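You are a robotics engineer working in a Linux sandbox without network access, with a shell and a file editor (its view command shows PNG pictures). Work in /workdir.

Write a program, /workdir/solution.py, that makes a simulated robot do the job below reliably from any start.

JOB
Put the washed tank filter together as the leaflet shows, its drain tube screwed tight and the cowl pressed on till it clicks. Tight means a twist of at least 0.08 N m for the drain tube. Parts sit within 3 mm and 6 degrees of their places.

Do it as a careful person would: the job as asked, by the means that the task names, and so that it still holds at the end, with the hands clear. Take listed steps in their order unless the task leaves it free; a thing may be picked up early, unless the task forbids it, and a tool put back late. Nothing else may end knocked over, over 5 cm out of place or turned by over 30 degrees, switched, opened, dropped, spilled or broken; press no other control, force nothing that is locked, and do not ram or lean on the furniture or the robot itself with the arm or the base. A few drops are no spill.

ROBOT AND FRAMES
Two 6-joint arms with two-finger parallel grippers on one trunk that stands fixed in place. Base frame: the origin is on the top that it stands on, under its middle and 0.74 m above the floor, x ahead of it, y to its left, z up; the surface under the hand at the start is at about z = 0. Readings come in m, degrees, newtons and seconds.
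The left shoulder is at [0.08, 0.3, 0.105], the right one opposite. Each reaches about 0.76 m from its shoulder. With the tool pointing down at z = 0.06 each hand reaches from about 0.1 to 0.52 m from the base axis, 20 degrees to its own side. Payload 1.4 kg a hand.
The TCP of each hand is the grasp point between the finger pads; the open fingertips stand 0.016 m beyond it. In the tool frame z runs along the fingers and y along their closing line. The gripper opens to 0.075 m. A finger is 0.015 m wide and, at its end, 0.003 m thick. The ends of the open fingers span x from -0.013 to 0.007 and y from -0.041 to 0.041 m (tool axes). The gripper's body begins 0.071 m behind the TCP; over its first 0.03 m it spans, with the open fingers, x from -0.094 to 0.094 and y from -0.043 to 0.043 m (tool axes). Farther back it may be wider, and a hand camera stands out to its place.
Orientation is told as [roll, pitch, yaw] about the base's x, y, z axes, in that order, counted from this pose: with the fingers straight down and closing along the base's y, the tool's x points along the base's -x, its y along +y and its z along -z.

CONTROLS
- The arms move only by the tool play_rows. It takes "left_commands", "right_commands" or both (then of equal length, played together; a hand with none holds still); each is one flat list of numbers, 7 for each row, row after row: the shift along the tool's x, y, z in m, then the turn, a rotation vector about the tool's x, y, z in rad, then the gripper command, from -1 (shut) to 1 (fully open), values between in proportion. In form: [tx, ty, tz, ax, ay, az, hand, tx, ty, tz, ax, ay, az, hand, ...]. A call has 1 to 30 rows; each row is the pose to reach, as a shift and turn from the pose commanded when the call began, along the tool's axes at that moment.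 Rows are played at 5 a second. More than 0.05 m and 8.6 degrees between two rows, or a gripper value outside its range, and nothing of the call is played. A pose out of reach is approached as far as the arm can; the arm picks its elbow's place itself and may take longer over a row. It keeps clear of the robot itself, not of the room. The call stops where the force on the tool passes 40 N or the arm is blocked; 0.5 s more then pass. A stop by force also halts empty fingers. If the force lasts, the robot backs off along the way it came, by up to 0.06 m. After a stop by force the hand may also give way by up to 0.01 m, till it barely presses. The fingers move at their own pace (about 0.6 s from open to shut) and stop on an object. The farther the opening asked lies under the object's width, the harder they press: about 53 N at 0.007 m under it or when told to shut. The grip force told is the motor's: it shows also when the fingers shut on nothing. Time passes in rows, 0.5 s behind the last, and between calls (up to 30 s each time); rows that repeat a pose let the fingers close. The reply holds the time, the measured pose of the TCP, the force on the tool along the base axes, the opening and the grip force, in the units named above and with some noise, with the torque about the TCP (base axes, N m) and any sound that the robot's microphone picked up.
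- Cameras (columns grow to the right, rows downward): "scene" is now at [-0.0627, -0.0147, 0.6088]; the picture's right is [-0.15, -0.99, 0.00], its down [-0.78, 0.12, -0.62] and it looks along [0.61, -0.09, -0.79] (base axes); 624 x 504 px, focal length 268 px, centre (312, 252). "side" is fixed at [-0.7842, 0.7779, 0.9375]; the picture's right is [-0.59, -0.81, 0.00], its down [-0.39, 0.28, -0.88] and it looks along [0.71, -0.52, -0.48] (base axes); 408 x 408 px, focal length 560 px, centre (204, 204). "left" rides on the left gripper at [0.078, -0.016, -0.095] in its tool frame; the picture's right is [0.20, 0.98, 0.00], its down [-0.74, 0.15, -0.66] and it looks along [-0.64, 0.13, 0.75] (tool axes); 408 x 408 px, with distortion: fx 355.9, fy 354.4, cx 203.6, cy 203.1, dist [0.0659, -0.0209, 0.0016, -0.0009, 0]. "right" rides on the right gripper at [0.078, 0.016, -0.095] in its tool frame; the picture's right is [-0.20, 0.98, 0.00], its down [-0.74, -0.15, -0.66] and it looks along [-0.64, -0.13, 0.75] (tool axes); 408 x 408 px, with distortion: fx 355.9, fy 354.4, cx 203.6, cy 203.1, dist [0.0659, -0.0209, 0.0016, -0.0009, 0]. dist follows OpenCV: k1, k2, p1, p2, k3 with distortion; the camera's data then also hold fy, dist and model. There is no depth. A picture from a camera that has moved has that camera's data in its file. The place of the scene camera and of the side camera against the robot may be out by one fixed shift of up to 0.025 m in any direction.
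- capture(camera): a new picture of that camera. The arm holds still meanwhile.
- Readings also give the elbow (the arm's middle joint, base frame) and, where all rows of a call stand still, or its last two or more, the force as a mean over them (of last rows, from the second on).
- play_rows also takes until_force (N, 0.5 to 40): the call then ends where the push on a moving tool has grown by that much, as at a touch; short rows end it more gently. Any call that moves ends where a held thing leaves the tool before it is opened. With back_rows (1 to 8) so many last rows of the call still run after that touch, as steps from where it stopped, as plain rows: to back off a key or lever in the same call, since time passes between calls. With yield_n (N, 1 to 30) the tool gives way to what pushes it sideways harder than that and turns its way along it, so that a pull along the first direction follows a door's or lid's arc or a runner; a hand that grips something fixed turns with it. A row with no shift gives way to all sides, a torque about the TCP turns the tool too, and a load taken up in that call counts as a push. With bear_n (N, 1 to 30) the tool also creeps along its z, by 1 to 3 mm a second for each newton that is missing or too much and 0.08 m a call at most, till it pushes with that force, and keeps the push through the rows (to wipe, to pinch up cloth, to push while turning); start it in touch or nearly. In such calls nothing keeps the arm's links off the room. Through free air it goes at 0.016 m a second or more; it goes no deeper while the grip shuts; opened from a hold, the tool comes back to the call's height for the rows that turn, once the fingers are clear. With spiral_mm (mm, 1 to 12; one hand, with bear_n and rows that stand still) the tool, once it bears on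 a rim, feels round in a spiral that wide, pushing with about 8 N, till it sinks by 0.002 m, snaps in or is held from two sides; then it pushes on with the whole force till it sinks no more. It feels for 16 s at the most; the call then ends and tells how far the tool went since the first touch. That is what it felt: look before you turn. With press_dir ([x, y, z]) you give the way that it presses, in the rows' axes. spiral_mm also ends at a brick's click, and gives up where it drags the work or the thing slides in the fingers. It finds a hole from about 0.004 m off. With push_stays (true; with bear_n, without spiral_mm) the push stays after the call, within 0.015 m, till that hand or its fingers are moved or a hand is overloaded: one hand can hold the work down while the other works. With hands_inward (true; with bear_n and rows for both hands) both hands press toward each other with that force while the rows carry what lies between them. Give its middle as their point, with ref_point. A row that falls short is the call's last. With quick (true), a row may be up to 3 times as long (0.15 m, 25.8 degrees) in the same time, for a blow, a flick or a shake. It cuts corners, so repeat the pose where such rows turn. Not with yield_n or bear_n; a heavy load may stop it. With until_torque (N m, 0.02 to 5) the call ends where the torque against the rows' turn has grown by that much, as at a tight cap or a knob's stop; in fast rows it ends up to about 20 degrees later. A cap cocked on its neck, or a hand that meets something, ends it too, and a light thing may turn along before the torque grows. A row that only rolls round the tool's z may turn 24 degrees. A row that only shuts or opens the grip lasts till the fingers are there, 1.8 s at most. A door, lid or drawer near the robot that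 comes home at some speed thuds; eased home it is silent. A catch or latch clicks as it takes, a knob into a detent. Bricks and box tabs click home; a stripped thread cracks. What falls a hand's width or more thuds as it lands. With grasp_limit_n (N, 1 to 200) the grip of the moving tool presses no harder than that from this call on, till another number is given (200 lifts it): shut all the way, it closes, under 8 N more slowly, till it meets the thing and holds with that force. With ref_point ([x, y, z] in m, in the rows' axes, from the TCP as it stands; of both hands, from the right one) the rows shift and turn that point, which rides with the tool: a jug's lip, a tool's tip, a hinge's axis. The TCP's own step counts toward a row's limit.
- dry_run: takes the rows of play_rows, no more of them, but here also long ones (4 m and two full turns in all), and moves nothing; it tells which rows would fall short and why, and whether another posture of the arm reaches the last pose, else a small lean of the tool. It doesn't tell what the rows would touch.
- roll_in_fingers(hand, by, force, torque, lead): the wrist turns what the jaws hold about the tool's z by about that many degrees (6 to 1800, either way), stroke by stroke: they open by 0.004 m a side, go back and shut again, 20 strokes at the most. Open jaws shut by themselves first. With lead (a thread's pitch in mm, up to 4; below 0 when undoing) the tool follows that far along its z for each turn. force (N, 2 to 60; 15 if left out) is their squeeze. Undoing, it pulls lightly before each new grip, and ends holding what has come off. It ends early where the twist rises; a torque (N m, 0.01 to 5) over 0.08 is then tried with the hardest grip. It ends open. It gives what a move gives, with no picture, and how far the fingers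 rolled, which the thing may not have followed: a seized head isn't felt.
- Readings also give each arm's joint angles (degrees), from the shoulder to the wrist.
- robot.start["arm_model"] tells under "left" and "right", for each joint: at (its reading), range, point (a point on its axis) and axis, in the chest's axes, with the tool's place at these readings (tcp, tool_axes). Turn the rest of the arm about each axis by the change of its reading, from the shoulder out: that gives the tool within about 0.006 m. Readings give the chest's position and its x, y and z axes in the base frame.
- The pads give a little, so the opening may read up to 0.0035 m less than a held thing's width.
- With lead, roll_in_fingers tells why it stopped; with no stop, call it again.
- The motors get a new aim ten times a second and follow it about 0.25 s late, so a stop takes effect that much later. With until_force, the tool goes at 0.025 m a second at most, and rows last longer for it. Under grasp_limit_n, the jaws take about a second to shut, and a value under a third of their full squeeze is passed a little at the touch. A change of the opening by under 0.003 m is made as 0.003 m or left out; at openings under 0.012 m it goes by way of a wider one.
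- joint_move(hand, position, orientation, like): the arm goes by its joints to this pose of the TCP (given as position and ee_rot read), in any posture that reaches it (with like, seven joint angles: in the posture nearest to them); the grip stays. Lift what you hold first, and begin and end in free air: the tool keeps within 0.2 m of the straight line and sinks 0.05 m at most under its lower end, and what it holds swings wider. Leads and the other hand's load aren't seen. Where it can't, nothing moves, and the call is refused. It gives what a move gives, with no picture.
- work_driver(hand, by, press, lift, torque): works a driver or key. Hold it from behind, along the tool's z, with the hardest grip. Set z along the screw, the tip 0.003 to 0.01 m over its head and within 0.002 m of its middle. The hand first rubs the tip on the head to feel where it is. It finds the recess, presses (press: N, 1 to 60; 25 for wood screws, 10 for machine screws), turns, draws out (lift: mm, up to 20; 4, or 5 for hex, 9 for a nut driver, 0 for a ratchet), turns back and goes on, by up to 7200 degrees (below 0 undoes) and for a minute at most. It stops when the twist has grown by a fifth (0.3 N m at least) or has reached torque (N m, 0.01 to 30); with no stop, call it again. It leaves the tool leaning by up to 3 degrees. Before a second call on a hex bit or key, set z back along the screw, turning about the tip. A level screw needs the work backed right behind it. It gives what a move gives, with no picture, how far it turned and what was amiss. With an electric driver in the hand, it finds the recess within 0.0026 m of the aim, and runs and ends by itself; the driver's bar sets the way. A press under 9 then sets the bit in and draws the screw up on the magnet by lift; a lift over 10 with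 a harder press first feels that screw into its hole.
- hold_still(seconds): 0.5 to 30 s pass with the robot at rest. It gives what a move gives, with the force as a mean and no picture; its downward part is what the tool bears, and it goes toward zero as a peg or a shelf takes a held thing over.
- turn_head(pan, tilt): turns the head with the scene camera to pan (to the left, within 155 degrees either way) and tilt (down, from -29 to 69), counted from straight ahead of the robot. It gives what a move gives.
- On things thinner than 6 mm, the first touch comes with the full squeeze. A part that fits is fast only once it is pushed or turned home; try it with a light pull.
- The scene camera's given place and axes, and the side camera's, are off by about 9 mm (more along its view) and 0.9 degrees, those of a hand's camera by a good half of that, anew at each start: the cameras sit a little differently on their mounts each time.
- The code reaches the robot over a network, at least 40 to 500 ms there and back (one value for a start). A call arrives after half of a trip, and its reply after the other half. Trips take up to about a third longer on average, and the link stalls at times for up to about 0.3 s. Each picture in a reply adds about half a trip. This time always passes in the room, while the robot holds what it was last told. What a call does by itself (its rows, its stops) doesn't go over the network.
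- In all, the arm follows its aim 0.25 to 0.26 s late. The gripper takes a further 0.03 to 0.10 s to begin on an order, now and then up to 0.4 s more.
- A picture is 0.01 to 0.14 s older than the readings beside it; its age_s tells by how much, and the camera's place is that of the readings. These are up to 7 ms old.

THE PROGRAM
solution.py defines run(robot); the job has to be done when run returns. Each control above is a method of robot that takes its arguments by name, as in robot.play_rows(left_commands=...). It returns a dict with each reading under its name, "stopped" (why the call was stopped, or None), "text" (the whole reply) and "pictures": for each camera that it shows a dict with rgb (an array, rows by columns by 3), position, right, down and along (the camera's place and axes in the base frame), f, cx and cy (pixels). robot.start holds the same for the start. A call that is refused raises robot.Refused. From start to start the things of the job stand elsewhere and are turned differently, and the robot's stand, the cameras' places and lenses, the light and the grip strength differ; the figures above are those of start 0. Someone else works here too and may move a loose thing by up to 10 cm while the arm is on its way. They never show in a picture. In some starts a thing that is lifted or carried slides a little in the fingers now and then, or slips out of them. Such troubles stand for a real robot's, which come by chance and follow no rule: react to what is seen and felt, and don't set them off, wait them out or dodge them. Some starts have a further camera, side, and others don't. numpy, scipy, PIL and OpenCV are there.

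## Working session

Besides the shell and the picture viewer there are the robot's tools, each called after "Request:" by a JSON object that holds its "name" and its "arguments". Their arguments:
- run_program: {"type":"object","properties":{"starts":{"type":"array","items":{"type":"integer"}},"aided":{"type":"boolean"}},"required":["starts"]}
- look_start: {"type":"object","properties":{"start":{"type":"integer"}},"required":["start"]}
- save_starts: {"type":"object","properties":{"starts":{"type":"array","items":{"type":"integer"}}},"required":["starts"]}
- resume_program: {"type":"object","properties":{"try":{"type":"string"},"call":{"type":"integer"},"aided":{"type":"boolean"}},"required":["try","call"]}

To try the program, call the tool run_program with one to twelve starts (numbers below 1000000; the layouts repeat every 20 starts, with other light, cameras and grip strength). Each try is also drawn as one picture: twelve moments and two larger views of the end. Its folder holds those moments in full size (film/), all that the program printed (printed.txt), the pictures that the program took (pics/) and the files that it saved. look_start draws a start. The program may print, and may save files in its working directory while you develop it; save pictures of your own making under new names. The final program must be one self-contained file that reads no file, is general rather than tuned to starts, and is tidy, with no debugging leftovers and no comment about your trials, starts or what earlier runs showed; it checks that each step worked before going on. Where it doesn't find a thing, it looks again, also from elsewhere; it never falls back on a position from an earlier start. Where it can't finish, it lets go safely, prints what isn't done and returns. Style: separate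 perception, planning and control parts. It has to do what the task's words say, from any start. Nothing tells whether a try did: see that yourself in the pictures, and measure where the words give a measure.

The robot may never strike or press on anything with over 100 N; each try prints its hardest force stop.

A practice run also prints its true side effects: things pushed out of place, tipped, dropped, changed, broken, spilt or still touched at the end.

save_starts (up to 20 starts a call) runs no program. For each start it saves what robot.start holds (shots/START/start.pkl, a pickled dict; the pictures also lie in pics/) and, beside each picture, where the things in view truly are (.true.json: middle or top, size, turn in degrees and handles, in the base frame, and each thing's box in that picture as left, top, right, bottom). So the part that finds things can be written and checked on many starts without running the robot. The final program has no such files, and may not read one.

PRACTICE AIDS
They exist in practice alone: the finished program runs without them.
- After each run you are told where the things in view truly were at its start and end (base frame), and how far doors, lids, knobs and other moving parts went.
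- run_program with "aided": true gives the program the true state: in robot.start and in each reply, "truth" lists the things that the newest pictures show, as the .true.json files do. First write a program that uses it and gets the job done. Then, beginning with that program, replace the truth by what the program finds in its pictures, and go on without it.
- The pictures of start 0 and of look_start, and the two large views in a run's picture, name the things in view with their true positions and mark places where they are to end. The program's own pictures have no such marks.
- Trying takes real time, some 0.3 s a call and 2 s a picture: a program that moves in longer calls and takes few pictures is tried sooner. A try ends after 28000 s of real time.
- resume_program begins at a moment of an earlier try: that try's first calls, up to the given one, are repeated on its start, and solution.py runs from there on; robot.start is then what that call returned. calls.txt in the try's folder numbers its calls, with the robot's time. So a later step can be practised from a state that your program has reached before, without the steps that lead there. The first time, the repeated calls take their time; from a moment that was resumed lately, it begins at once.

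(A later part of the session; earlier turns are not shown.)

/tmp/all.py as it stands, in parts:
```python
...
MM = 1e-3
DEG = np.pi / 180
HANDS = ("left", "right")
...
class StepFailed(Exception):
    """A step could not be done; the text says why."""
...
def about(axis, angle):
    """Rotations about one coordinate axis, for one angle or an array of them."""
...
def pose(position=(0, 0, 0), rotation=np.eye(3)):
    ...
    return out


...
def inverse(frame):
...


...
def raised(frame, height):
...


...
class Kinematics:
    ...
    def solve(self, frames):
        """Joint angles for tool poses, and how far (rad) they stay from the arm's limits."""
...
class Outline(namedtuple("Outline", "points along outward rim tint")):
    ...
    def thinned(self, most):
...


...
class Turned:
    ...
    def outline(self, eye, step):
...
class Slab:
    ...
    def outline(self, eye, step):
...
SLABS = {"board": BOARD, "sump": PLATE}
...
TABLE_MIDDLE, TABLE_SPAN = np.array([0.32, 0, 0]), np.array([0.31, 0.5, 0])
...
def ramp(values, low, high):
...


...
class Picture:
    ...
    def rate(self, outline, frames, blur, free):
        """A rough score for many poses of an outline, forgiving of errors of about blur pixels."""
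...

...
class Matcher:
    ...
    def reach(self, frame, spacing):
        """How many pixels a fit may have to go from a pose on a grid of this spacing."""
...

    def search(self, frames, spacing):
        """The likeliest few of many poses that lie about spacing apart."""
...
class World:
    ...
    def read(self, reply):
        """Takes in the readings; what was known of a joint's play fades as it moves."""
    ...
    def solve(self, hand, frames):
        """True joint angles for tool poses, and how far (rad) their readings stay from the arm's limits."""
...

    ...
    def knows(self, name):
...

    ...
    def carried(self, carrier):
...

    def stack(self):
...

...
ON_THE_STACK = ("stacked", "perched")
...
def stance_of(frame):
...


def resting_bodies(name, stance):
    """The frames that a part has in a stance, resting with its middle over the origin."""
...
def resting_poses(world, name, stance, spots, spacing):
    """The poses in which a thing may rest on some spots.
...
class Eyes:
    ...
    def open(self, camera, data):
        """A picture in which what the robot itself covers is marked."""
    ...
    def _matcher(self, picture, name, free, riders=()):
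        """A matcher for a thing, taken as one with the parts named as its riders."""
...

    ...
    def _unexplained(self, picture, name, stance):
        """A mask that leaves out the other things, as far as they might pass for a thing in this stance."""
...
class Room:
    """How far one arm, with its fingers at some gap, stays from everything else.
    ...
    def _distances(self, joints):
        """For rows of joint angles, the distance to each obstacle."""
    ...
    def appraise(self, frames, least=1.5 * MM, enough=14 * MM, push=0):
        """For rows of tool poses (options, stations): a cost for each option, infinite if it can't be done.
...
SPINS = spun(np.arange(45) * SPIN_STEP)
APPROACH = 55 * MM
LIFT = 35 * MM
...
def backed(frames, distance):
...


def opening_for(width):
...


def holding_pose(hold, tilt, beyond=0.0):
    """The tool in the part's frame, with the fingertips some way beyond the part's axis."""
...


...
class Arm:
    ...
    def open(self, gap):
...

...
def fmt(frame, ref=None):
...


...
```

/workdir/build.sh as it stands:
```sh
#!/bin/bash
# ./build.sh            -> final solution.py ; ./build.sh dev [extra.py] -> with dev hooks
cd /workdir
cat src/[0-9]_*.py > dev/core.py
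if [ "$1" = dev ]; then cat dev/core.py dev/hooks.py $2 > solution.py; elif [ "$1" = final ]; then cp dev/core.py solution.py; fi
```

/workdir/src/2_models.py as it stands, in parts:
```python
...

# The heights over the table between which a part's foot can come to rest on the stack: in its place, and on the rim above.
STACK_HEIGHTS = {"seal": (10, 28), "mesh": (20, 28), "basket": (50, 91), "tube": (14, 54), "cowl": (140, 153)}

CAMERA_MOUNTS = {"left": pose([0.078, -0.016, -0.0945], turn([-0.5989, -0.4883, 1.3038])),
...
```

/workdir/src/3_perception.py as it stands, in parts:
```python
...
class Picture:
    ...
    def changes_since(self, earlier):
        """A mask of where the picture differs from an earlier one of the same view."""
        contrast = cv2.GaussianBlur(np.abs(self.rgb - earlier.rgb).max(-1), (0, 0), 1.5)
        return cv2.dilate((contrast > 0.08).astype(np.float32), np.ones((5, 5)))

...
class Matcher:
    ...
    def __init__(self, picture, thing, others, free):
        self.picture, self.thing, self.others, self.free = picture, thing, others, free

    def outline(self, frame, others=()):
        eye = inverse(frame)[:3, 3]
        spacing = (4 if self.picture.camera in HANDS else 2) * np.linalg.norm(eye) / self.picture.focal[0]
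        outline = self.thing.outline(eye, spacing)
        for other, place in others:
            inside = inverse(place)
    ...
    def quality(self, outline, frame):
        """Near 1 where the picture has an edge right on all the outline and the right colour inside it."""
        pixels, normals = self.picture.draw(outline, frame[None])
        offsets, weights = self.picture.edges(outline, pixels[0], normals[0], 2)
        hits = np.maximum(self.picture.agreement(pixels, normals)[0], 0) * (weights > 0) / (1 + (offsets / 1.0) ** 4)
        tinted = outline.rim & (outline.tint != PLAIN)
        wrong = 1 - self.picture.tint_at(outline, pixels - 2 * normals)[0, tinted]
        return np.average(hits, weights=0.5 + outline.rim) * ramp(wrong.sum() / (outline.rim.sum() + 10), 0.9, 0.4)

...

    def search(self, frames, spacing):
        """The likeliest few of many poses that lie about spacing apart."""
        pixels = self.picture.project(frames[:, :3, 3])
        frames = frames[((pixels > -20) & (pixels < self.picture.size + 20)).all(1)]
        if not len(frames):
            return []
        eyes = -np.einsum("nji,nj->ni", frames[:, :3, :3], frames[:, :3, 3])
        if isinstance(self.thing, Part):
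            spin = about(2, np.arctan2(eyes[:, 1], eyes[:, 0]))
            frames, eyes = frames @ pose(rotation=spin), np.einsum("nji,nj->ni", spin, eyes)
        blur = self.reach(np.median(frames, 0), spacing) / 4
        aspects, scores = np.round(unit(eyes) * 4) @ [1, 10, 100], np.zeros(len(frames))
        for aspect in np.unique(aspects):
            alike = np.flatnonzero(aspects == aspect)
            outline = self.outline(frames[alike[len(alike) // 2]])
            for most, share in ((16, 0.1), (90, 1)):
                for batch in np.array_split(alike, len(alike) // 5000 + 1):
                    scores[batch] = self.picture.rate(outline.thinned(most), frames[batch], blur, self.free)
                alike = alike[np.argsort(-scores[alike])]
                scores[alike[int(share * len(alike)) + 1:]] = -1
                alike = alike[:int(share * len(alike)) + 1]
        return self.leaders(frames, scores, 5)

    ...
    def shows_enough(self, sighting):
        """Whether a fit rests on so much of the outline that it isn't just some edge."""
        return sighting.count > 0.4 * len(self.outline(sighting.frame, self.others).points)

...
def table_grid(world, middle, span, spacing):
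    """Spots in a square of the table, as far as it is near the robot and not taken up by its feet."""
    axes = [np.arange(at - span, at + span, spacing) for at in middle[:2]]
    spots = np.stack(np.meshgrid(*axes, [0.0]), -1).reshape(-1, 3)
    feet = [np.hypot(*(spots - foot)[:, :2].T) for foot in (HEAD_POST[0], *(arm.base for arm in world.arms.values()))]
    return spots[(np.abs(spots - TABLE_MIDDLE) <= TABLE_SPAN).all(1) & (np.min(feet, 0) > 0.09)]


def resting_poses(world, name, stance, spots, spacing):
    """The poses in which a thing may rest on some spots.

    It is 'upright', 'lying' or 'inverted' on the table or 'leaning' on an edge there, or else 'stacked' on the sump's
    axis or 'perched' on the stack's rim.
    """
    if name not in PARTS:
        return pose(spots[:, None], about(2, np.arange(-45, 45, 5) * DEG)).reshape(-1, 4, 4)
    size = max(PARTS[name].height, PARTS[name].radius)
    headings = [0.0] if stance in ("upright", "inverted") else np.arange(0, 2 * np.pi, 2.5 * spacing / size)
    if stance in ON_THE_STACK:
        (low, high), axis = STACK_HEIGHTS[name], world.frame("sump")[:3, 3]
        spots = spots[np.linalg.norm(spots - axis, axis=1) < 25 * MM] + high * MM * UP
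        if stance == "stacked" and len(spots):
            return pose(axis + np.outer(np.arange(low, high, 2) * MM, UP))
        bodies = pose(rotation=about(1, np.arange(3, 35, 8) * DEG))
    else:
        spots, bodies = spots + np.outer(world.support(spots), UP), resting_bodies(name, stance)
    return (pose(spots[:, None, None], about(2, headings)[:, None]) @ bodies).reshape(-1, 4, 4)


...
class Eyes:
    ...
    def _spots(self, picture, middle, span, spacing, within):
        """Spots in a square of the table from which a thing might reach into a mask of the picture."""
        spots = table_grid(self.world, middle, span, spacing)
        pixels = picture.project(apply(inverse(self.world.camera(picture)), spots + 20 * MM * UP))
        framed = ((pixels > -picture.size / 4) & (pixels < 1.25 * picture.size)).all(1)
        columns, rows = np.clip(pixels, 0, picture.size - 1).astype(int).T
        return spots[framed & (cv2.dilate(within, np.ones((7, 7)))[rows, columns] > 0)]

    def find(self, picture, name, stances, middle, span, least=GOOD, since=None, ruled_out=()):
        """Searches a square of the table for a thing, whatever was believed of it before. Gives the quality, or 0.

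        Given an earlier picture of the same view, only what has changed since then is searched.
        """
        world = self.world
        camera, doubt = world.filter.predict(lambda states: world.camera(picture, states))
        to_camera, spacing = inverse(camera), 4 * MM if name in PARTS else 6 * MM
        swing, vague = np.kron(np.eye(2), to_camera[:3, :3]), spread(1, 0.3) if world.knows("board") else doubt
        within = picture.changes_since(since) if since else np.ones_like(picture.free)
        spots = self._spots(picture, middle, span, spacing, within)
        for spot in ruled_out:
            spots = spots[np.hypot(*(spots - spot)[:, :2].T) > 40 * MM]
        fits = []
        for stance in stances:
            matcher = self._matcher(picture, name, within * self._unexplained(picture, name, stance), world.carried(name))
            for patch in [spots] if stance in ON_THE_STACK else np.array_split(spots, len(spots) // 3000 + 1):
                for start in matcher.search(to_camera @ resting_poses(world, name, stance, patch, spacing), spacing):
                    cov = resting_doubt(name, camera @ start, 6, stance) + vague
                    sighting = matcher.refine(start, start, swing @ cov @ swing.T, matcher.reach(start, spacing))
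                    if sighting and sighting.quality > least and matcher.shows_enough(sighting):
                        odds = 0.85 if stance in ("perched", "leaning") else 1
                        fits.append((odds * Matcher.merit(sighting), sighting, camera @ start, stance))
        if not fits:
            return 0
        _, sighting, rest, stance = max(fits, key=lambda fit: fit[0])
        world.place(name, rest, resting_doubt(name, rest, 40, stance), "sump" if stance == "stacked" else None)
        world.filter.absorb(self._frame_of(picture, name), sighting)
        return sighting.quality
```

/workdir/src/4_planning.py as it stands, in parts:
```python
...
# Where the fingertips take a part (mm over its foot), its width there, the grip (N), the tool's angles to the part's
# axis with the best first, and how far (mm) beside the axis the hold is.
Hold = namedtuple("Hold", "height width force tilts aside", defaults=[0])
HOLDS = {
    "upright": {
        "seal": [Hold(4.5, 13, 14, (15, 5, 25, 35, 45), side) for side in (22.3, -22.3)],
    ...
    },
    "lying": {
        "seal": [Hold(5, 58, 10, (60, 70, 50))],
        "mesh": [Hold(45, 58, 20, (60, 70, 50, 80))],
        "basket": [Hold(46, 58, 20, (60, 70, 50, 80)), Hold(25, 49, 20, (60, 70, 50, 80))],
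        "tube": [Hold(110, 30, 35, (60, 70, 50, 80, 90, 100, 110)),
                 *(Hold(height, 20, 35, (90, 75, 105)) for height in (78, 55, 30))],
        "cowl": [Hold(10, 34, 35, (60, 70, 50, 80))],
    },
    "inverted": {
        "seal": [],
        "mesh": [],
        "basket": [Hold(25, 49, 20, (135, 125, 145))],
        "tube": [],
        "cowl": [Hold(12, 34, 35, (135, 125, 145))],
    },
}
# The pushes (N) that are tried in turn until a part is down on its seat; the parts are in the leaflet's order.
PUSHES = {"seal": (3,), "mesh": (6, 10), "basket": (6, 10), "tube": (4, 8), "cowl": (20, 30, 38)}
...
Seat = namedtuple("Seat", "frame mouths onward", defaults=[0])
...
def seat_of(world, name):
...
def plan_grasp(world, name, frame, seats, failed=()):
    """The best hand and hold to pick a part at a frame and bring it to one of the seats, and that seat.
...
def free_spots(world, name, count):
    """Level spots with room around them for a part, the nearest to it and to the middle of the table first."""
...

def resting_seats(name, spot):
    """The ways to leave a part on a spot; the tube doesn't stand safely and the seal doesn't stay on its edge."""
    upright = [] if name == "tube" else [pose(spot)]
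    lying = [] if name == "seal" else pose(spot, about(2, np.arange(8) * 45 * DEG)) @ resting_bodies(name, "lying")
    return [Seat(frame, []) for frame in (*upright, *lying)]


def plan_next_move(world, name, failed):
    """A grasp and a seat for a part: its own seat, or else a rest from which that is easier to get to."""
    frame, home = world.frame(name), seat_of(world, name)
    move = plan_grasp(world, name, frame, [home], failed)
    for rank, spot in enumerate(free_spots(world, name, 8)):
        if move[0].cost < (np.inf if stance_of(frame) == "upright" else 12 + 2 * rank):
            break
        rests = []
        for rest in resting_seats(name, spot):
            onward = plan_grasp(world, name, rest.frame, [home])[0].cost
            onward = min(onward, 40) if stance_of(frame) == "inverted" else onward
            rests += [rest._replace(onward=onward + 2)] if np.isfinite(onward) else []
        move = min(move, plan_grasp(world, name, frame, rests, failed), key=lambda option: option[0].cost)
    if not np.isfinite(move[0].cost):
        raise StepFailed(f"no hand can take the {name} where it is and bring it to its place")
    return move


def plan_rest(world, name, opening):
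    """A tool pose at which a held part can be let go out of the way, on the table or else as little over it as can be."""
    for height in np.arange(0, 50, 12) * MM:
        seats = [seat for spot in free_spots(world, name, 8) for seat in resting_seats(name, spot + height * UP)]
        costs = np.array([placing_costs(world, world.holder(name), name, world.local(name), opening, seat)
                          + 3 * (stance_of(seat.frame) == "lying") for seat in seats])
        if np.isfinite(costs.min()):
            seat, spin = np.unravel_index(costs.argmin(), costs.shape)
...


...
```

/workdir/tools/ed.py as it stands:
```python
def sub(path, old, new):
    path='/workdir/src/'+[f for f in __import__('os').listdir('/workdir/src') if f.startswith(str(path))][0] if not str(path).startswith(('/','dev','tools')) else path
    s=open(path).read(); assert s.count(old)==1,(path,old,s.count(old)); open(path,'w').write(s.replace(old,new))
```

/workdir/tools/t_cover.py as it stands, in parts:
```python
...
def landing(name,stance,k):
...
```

View /tmp/s2.png

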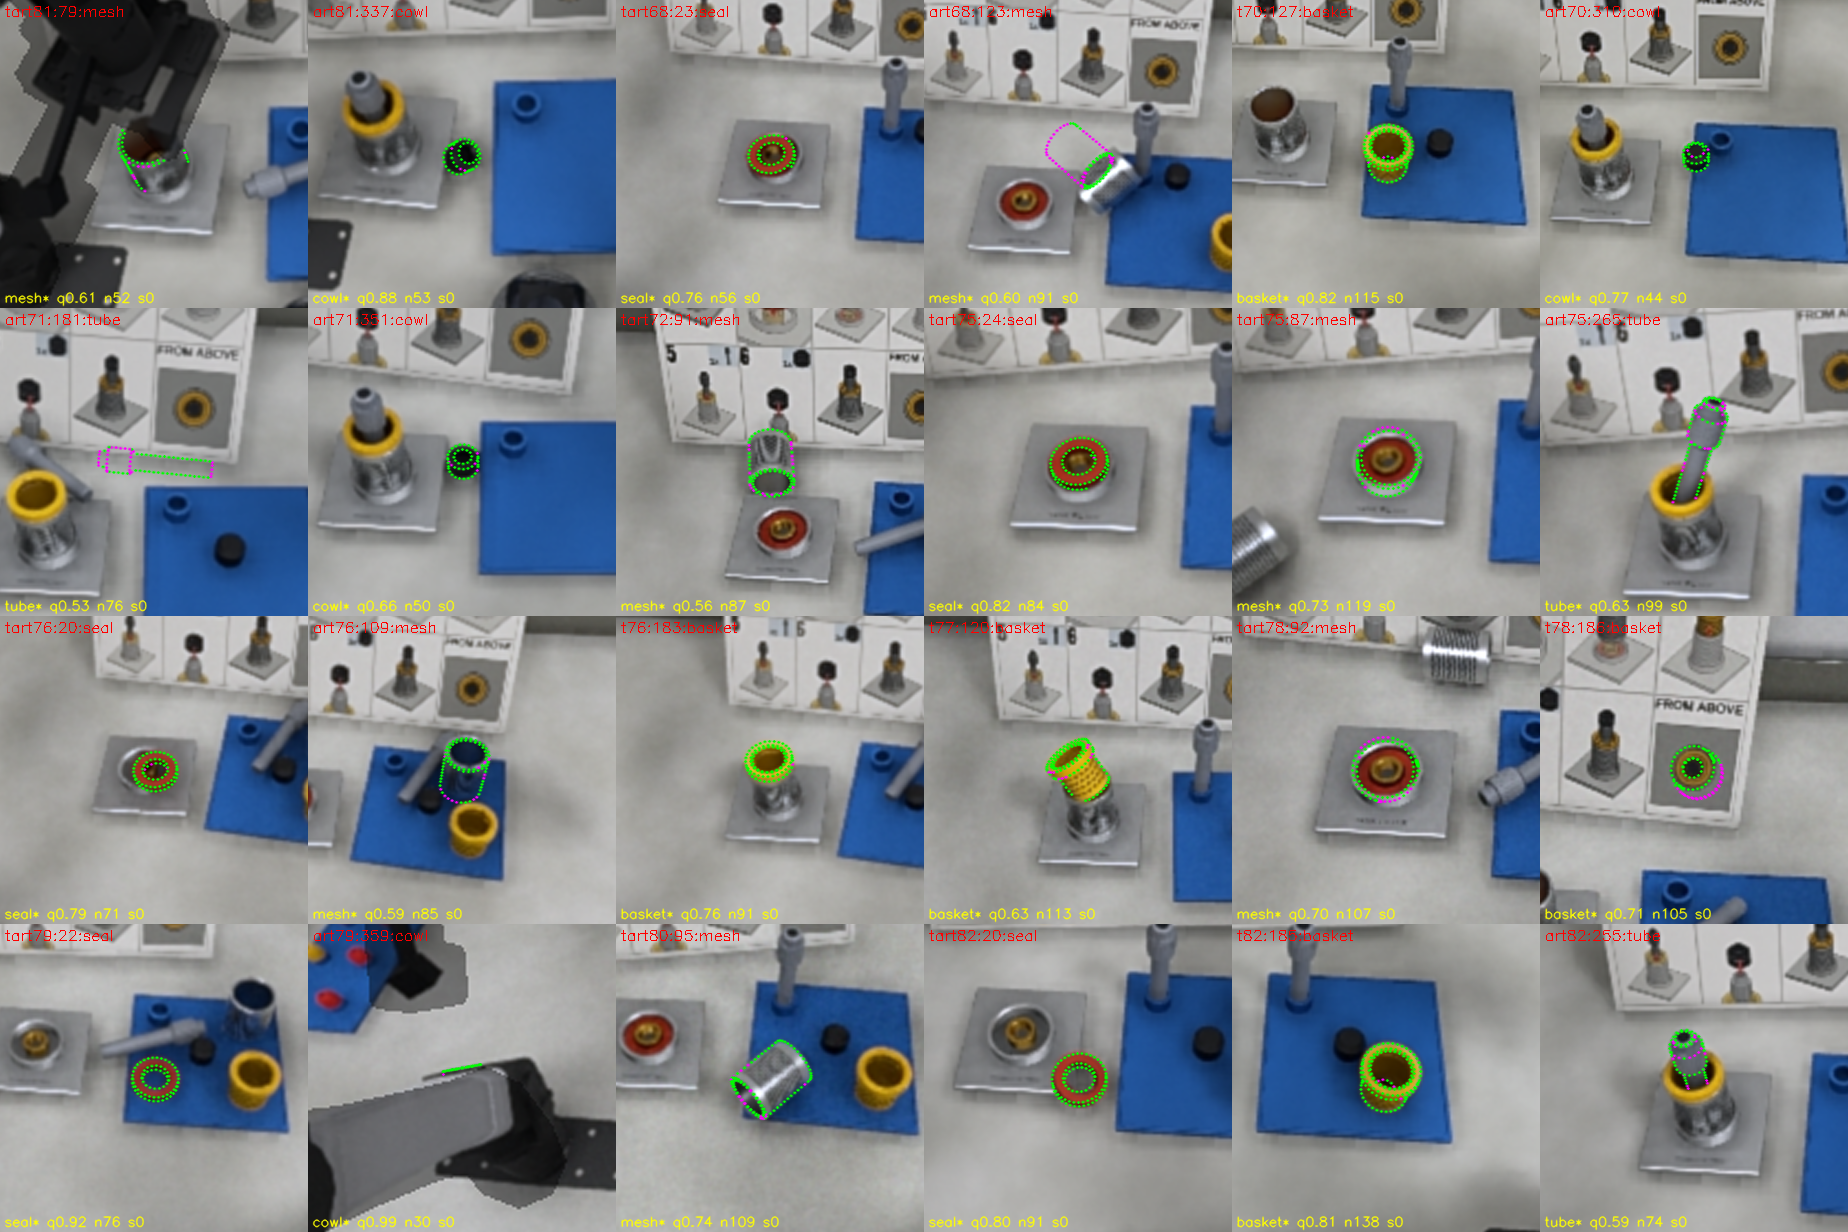

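```bash
cd /workdir && python3 - <<'E'
exec(open('/workdir/tools/ed.py').read())
sub(3, '''            matcher = self._matcher(picture, name, within * self._unexplained(picture, name, stance), world.carried(name))
            for patch in [spots] if stance in ON_THE_STACK else np.array_split(spots, len(spots) // 3000 + 1):
                for start in matcher.search(to_camera @ resting_poses(world, name, stance, patch, spacing), spacing):
''', '''            matcher = self._matcher(picture, name, self._unexplained(picture, name, stance), world.carried(name))
            for patch in [spots] if stance in ON_THE_STACK else np.array_split(spots, len(spots) // 3000 + 1):
                for start in matcher.search(to_camera @ resting_poses(world, name, stance, patch, spacing), spacing, within):
''')
sub(3, '''    def search(self, frames, spacing):
        """The likeliest few of many poses that lie about spacing apart."""''', '''    def search(self, frames, spacing, within):
        """The likeliest few of many poses that lie about spacing apart, by the edges within a mask."""''')
sub(3, "scores[batch] = self.picture.rate(outline.thinned(most), frames[batch], blur, self.free)", "scores[batch] = self.picture.rate(outline.thinned(most), frames[batch], blur, free)")
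sub(3, "        blur = self.reach(np.median(frames, 0), spacing) / 4\n", "        blur, free = self.reach(np.median(frames, 0), spacing) / 4, self.free * within\n")
sub(3, '''        return cv2.dilate((contrast > 0.08).astype(np.float32), np.ones((5, 5)))''', '''        return self.free * cv2.dilate((contrast > 0.08).astype(np.float32), np.ones((3, 3)))''')
sub(3, "sighting.count > 0.4 * len(", "sighting.count > 0.5 * len(")
sub(3, "cv2.dilate(within, np.ones((7, 7)))", "cv2.dilate(within, np.ones((5, 5)))")
E
./build.sh; export OPENBLAS_NUM_THREADS=1 OMP_NUM_THREADS=1; (OUT=/tmp/s1.png timeout 900 python3 -u tools/t_find.py $(head -24 /tmp/drops.txt) > /tmp/f1.txt 2>&1 &) ; OUT=/tmp/s2.png timeout 570 python3 -u tools/t_find.py $(tail -24 /tmp/drops.txt) > /tmp/f2.txt 2>&1; cat /tmp/f1.txt /tmp/f2.txt | sed 's/ *#0 find.*->//; s/  */ /g' | cut -c1-120 | awk '{print $1,$2,$NF}' | paste - - - 
```

```text
028_start60:87:mesh q0.76 (6.9s)	028_start60:179:basket q0.86 (7.7s)	028_start60:266:tube q0.49 (13.6s)
028_start62:112:basket q0.78 (6.4s)	028_start62:214:tube q0.53 (12.0s)	028_start63:99:mesh q0.82 (6.1s)
028_start64:82:mesh q0.70 (7.3s)	028_start64:150:basket q0.67 (8.2s)	028_start64:206:tube q0.00 (10.9s)
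028_start65:20:seal q0.88 (0.7s)	028_start65:138:mesh q0.78 (7.8s)	028_start65:249:tube q0.67 (13.3s)
028_start66:21:seal q0.75 (1.0s)	028_start66:139:basket q0.80 (6.3s)	028_start67:119:basket q0.70 (8.3s)
028_start67:187:tube q0.57 (16.2s)	028_start67:348:cowl q0.84 (7.0s)	028_start68:129:basket q0.82 (7.6s)
028_start68:434:cowl q0.62 (5.0s)	028_start69:160:basket q0.84 (6.9s)	028_start69:225:tube028_start81:79:mesh q0.59 (17.3s)
028_start81:337:cowl q0.83 (4.4s)	030_start68:23:seal q0.76 (1.3s)	030_start68:123:mesh q0.63 (8.2s)
030_start70:127:basket q0.82 (6.4s)	030_start70:310:cowl q0.77 (4.5s)	030_start71:181:tube q0.41 (11.3s)
030_start71:351:cowl q0.66 (7.9s)	030_start72:91:mesh q0.74 (9.5s)	030_start75:24:seal q0.82 (1.2s)
030_start75:87:mesh q0.67 (9.0s)	030_start75:265:tube q0.63 (12.5s)	030_start76:20:seal q0.79 (1.6s)
030_start76:109:mesh q0.59 (7.3s)	030_start76:183:basket q0.76 (7.7s)	030_start77:120:basket q0.63 (7.3s)
030_start78:92:mesh q0.67 (9.1s)	030_start78:186:basket q0.52 (11.4s)	030_start79:22:seal q0.92 (0.8s)
030_start79:359:cowl q0.70 (4.4s)	030_start80:95:mesh q0.74 (6.8s)	030_start82:20:seal q0.80 (1.1s)
030_start82:185:basket q0.81 (6.5s)	030_start82:255:tube q0.59 (12.3s)	
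```

```bash
cd /workdir && while pgrep -f t_find.py >/dev/null; do sleep 3; done; ls -la /tmp/s1.png /tmp/s2.png
```

```text
-rw-r--r-- 1 agent agent 2610215 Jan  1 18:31 /tmp/s1.png
-rw-r--r-- 1 agent agent 2658203 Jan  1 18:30 /tmp/s2.png
```

View /tmp/s1.png

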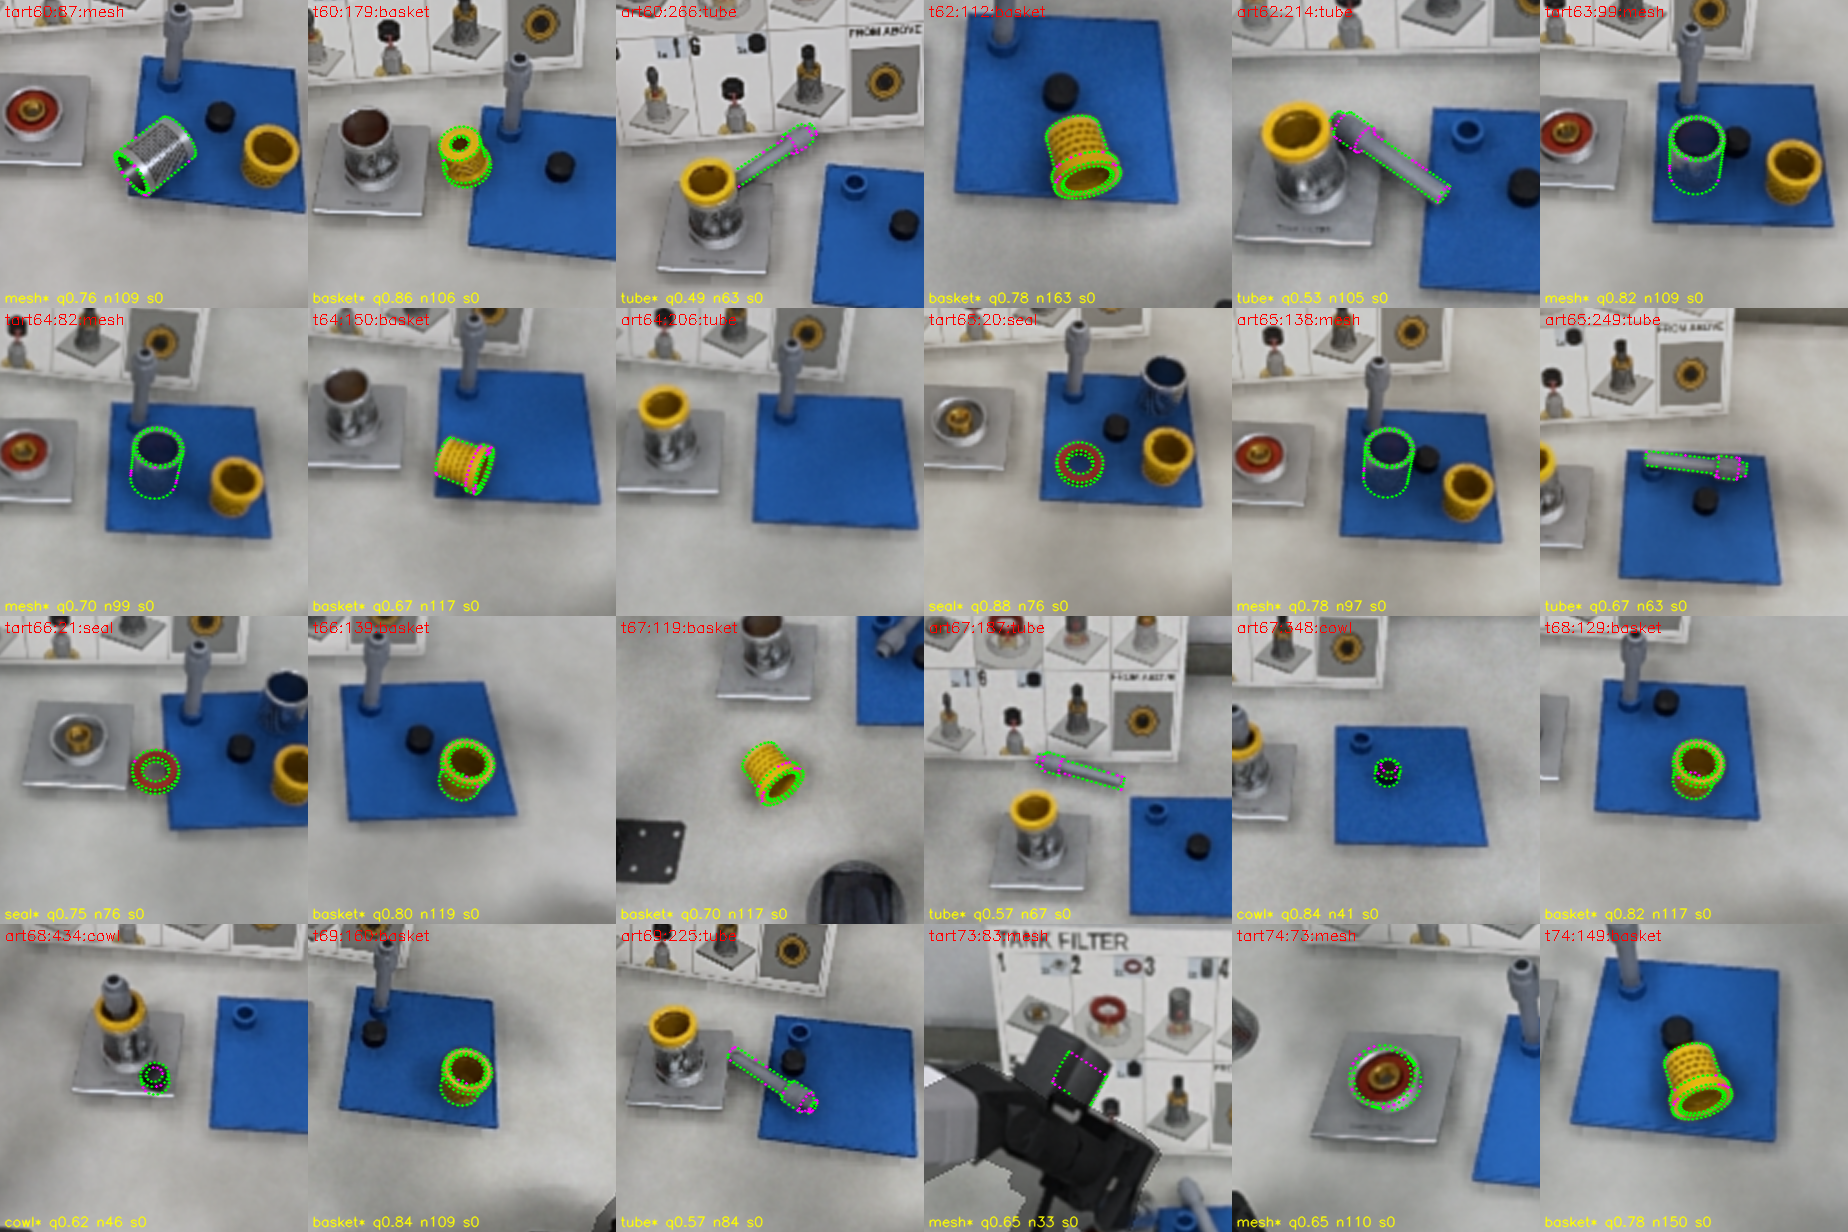

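View /tmp/s2.png

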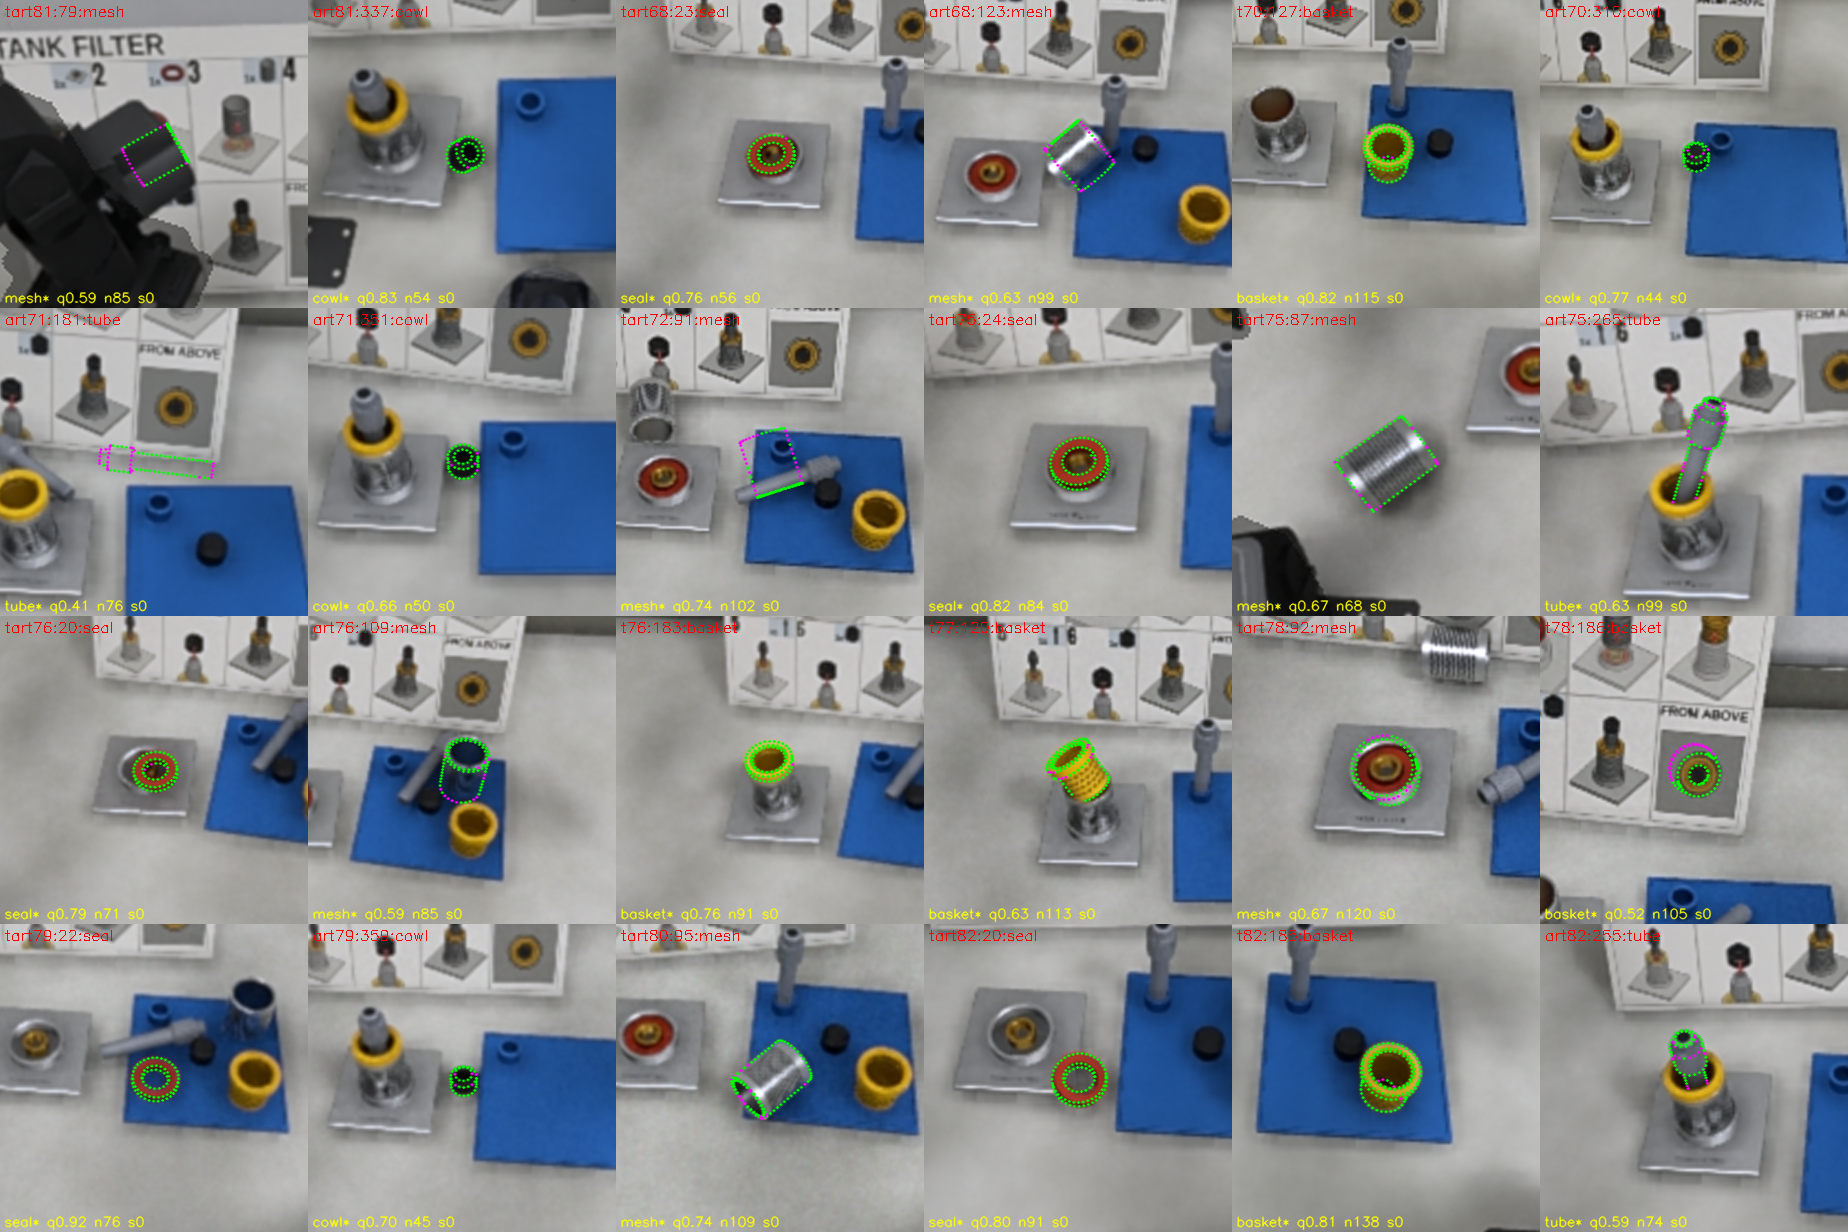

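```bash
cd /workdir && python3 - <<'E'
exec(open('/workdir/tools/ed.py').read())
sub(3, '''        self.picture, self.thing, self.others, self.free = picture, thing, others, free

    def outline(self, frame, others=()):
        eye = inverse(frame)[:3, 3]
        spacing = (4 if self.picture.camera in HANDS else 2) * np.linalg.norm(eye) / self.picture.focal[0]
        outline = self.thing.outline(eye, spacing)
''', '''        self.picture, self.thing, self.others, self.free = picture, thing, others, free
        self.pixels_apart = 4 if picture.camera in HANDS else 2

    def outline(self, frame, others=()):
        eye = inverse(frame)[:3, 3]
        outline = self.thing.outline(eye, self.pixels_apart * np.linalg.norm(eye) / self.picture.focal[0])
''')
sub(3, '''        return np.average(hits, weights=0.5 + outline.rim) * ramp(''', '''        crowding = (np.linalg.norm(pixels - pixels[0, :, None], axis=-1) < 0.45 * self.pixels_apart).sum(1)
        return np.average(hits, weights=(0.5 + outline.rim) / crowding) * ramp(''')
sub(2, '''# The heights over the table between which a part's foot can come to rest on the stack: in its place, and on the rim above.
STACK_HEIGHTS = {"seal": (10, 28), "mesh": (20, 28), "basket": (50, 91), "tube": (14, 54), "cowl": (140, 153)}
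''', '''# How a part can come to rest on the stack: its foot's height in its place, that on the rim above, and its greatest lean there.
STACK_RESTS = {"seal": (10, 28, 30), "mesh": (20, 28, 12), "basket": (50, 91, 30), "tube": (14, 54, 30), "cowl": (140, 153, 20)}
''')
sub(3, '''(low, high), axis = STACK_HEIGHTS[name], world''', '''(low, high, lean), axis = STACK_RESTS[name], world''')
sub(3, '''np.arange(3, 35, 8) * DEG''', '''np.arange(3, lean, 8) * DEG''')
sub(3, '''    """Spots in a square of the table, as far as it is near the robot and not taken up by its feet."""''',
       '''    """Spots in a square of the table, as far as it lies before the leaflet and is not taken up by the robot's feet."""''')
sub(3, '''    return spots[(np.abs(spots - TABLE_MIDDLE) <= TABLE_SPAN).all(1) & (np.min(feet, 0) > 0.09)]''',
'''    back = max((world.frame(name)[0, 3] + 0.18 for name in SLABS if world.knows(name)), default=np.inf)
    return spots[(np.abs(spots - TABLE_MIDDLE) <= TABLE_SPAN).all(1) & (np.min(feet, 0) > 0.09) & (spots[:, 0] < back)]''')

# --- planning
sub(4, '''# axis with the best first, and how far (mm) beside the axis the hold is.''', '''# axis with the best first (below 0 with the tool rolled half round), and how far (mm) beside the axis the hold is.''')
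s=open('src/4_planning.py').read()
i,j=s.index('    "lying": {'),s.index('# The pushes (N)')
s=s[:i]+'''    "lying": {
        "seal": [Hold(5, 58, 10, ACROSS)],
        "mesh": [Hold(45, 58, 20, ACROSS), Hold(25, 58, 20, ACROSS)],
        "basket": [Hold(46, 58, 20, ACROSS), Hold(25, 49, 20, ACROSS)],
        "tube": [Hold(110, 30, 35, ACROSS), *(Hold(height, 20, 35, (90, 75, 105, -90)) for height in (78, 55, 30))],
        "cowl": [Hold(10, 34, 35, ACROSS)],
    },
    "inverted": {
        "seal": [Hold(5, 58, 10, FROM_THE_FOOT)],
        "mesh": [Hold(30, 58, 20, FROM_THE_FOOT)],
        "basket": [Hold(25, 49, 20, FROM_THE_FOOT)],
        "tube": [Hold(30, 20, 35, FROM_THE_FOOT)],
        "cowl": [Hold(10, 34, 35, FROM_THE_FOOT)],
    },
}
'''+s[j:]
s=s.replace('''HOLDS = {
''','''ACROSS = (60, 70, 50, 80, 90, 100, 110, -90, -70, -110)
FROM_THE_FOOT = (135, 145, 125, 160, 175, -160, -140)
HOLDS = {
''')
i,j=s.index('def resting_seats'),s.index('def plan_rest(')
s=s[:i]+'''def resting_seats(name, spot):
    """The ways to leave a part on a spot; the tube doesn't stand safely and the seal doesn't stay on its edge."""
    upright = [] if name == "tube" else [pose(spot)]
    lying = [] if name == "seal" else pose(spot, about(2, np.arange(8) * 45 * DEG)) @ resting_bodies(name, "lying")
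    return [Seat(frame, []) for frame in (*upright, *lying)]


def plan_next_move(world, name, failed):
    """A grasp and a seat for a part: its own seat, or else a rest from which that is easier to get to.

    An upturned part may have to be moved into the open as it is, and be let go a little over the table to get it on its side.
    """
    frame, home = world.frame(name), seat_of(world, name)
    move = plan_grasp(world, name, frame, [home], failed)
    for rank, spot in enumerate(free_spots(world, name, 8)):
        if move[0].cost < (np.inf if stance_of(frame) == "upright" else 12 + 2 * rank):
            break
        rests = [rest._replace(onward=min(plan_grasp(world, name, rest.frame, [home])[0].cost, 40) + 2)
                 for rest in resting_seats(name, spot)]
        if stance_of(frame) == "inverted":
            rests += [Seat(raised(rest.frame, 15 * MM), [], rest.onward + 5) for rest in rests]
            rests += [Seat(pose(spot) @ resting_bodies(name, "inverted")[0], [], 80)]
        move = min(move, plan_grasp(world, name, frame, rests, failed), key=lambda option: option[0].cost)
    if not np.isfinite(move[0].cost):
        raise StepFailed(f"no hand can take the {name} where it is and bring it to its place")
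    return move


'''+s[j:]
open('src/4_planning.py','w').write(s)
E
./build.sh; export OPENBLAS_NUM_THREADS=1 OMP_NUM_THREADS=1
(timeout 570 python3 -u tools/t_cover.py 1 14 mesh:lying basket:lying cowl:lying tube:lying  > /tmp/cov_a.txt 2>&1 &) ; timeout 570 python3 -u tools/t_cover.py 1 8 cowl:inverted mesh:inverted basket:inverted > /tmp/cov_b.txt 2>&1; cat /tmp/cov_a.txt /tmp/cov_b.txt
```

```text
mesh lying [(1, 10), (2, 4)] 3s each
basket lying [(1, 13), (2, 1)] 1s each
    fail cowl lying 7 layout 10 [325.52  23.59  17.  ] axis [-0.98  0.21  0.  ] [] no hand 
cowl lying [(0, 1), (1, 13)] 2s each
    fail tube lying 7 layout 9 [240.31 251.64  10.17] axis [-0.93  0.36  0.05] [] no hand 
tube lying [(0, 1), (1, 9), (2, 4)] 4s each
cowl inverted [(2, 8)] 7s each
mesh inverted [(2, 8)] 9s each
basket inverted [(2, 8)] 7s each
```

```bash
cd /workdir && cat > /tmp/nh2.py <<'E'
import sys
args=sys.argv[2:]; sys.argv=['x',sys.argv[1],'0']; __name__='x'
exec(open('/workdir/tools/t_cover.py').read())
for a in args:
    name,st,k=a.split(':'); s,w=landing(name,st,int(k)); f=w.frame(name); st=stance_of(f)
    print(a,fmt(f),'sump',w.frame('sump')[:2,3]*1e3,'board',w.frame('board')[:2,3]*1e3)
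    for hand in HANDS:
        for hold in HOLDS[st][name]:
            room=Room(w,hand,opening_for(hold.width*MM),name,near=['table'])
            for tilt in hold.tilts:
                at=f@SPINS@holding_pose(hold,tilt,0 if st=='upright' else 7*MM)
                fr=np.stack([at, backed(at, APPROACH / 2), backed(at, APPROACH), raised(at, LIFT)], 1)
                j,m=w.solve(hand,fr); ok=m.min(-1)>4*DEG
                if not ok.any(): continue
                d=room._distances(j[ok].reshape(-1,6)).reshape(ok.sum(),4,-1).min(1); b=d.min(1).argmax()
                names=['room','table',*room.things,'robot','own']
                if d[b].min()>-.03: print('   ',hand,hold.height,tilt,'reach',ok.sum(),'best %.1f'%(d[b].min()*1e3),names[d[b].argmin()],'cost %.1f'%room.appraise(fr).min())
E
python3 /tmp/nh2.py 1 cowl:lying:7 tube:lying:7
```

```text
cowl:lying:7 [325.52  23.59  17.  ] axis [-0.98  0.21  0.  ] sump [266.36 113.92] board [266.18 -96.46]
    left 10 -90 reach 12 best -0.6 board cost inf
    left 10 -70 reach 14 best -7.1 board cost inf
    right 10 60 reach 11 best -7.5 mesh cost inf
    right 10 70 reach 10 best -7.6 mesh cost inf
    right 10 50 reach 12 best -20.1 board cost inf
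    right 10 80 reach 10 best -7.5 mesh cost inf
    right 10 90 reach 6 best -6.0 mesh cost inf
    right 10 -90 reach 10 best -0.6 board cost inf
    right 10 -70 reach 10 best -7.1 board cost inf
    right 10 -110 reach 10 best -14.8 board cost inf
tube:lying:7 [240.31 251.64  10.17] axis [-0.93  0.36  0.05] sump [321.09 144.52] board [315.39 -75.75]
    left 110 -90 reach 12 best -20.6 own cost inf
    left 110 -70 reach 8 best -16.5 own cost inf
    left 110 -110 reach 10 best -13.4 own cost inf
    left 78 -90 reach 13 best -17.2 table cost inf
    left 55 -90 reach 13 best -16.1 own cost inf
    left 30 -90 reach 13 best -9.2 own cost inf
    right 110 -90 reach 8 best -23.2 robot cost inf
    right 110 -70 reach 8 best -26.0 table cost inf
    right 110 -110 reach 9 best -14.0 robot cost inf
    right 78 105 reach 8 best -29.7 robot cost inf
    right 78 -90 reach 9 best -20.2 robot cost inf
    right 55 90 reach 8 best -28.7 robot cost inf
    right 55 105 reach 8 best -13.9 table cost inf
    right 55 -90 reach 9 best -16.3 robot cost inf
    right 30 90 reach 8 best -14.6 table cost inf
    right 30 75 reach 8 best -29.7 robot cost inf
    right 30 105 reach 8 best -19.0 table cost inf
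    right 30 -90 reach 9 best -9.7 table cost inf
```

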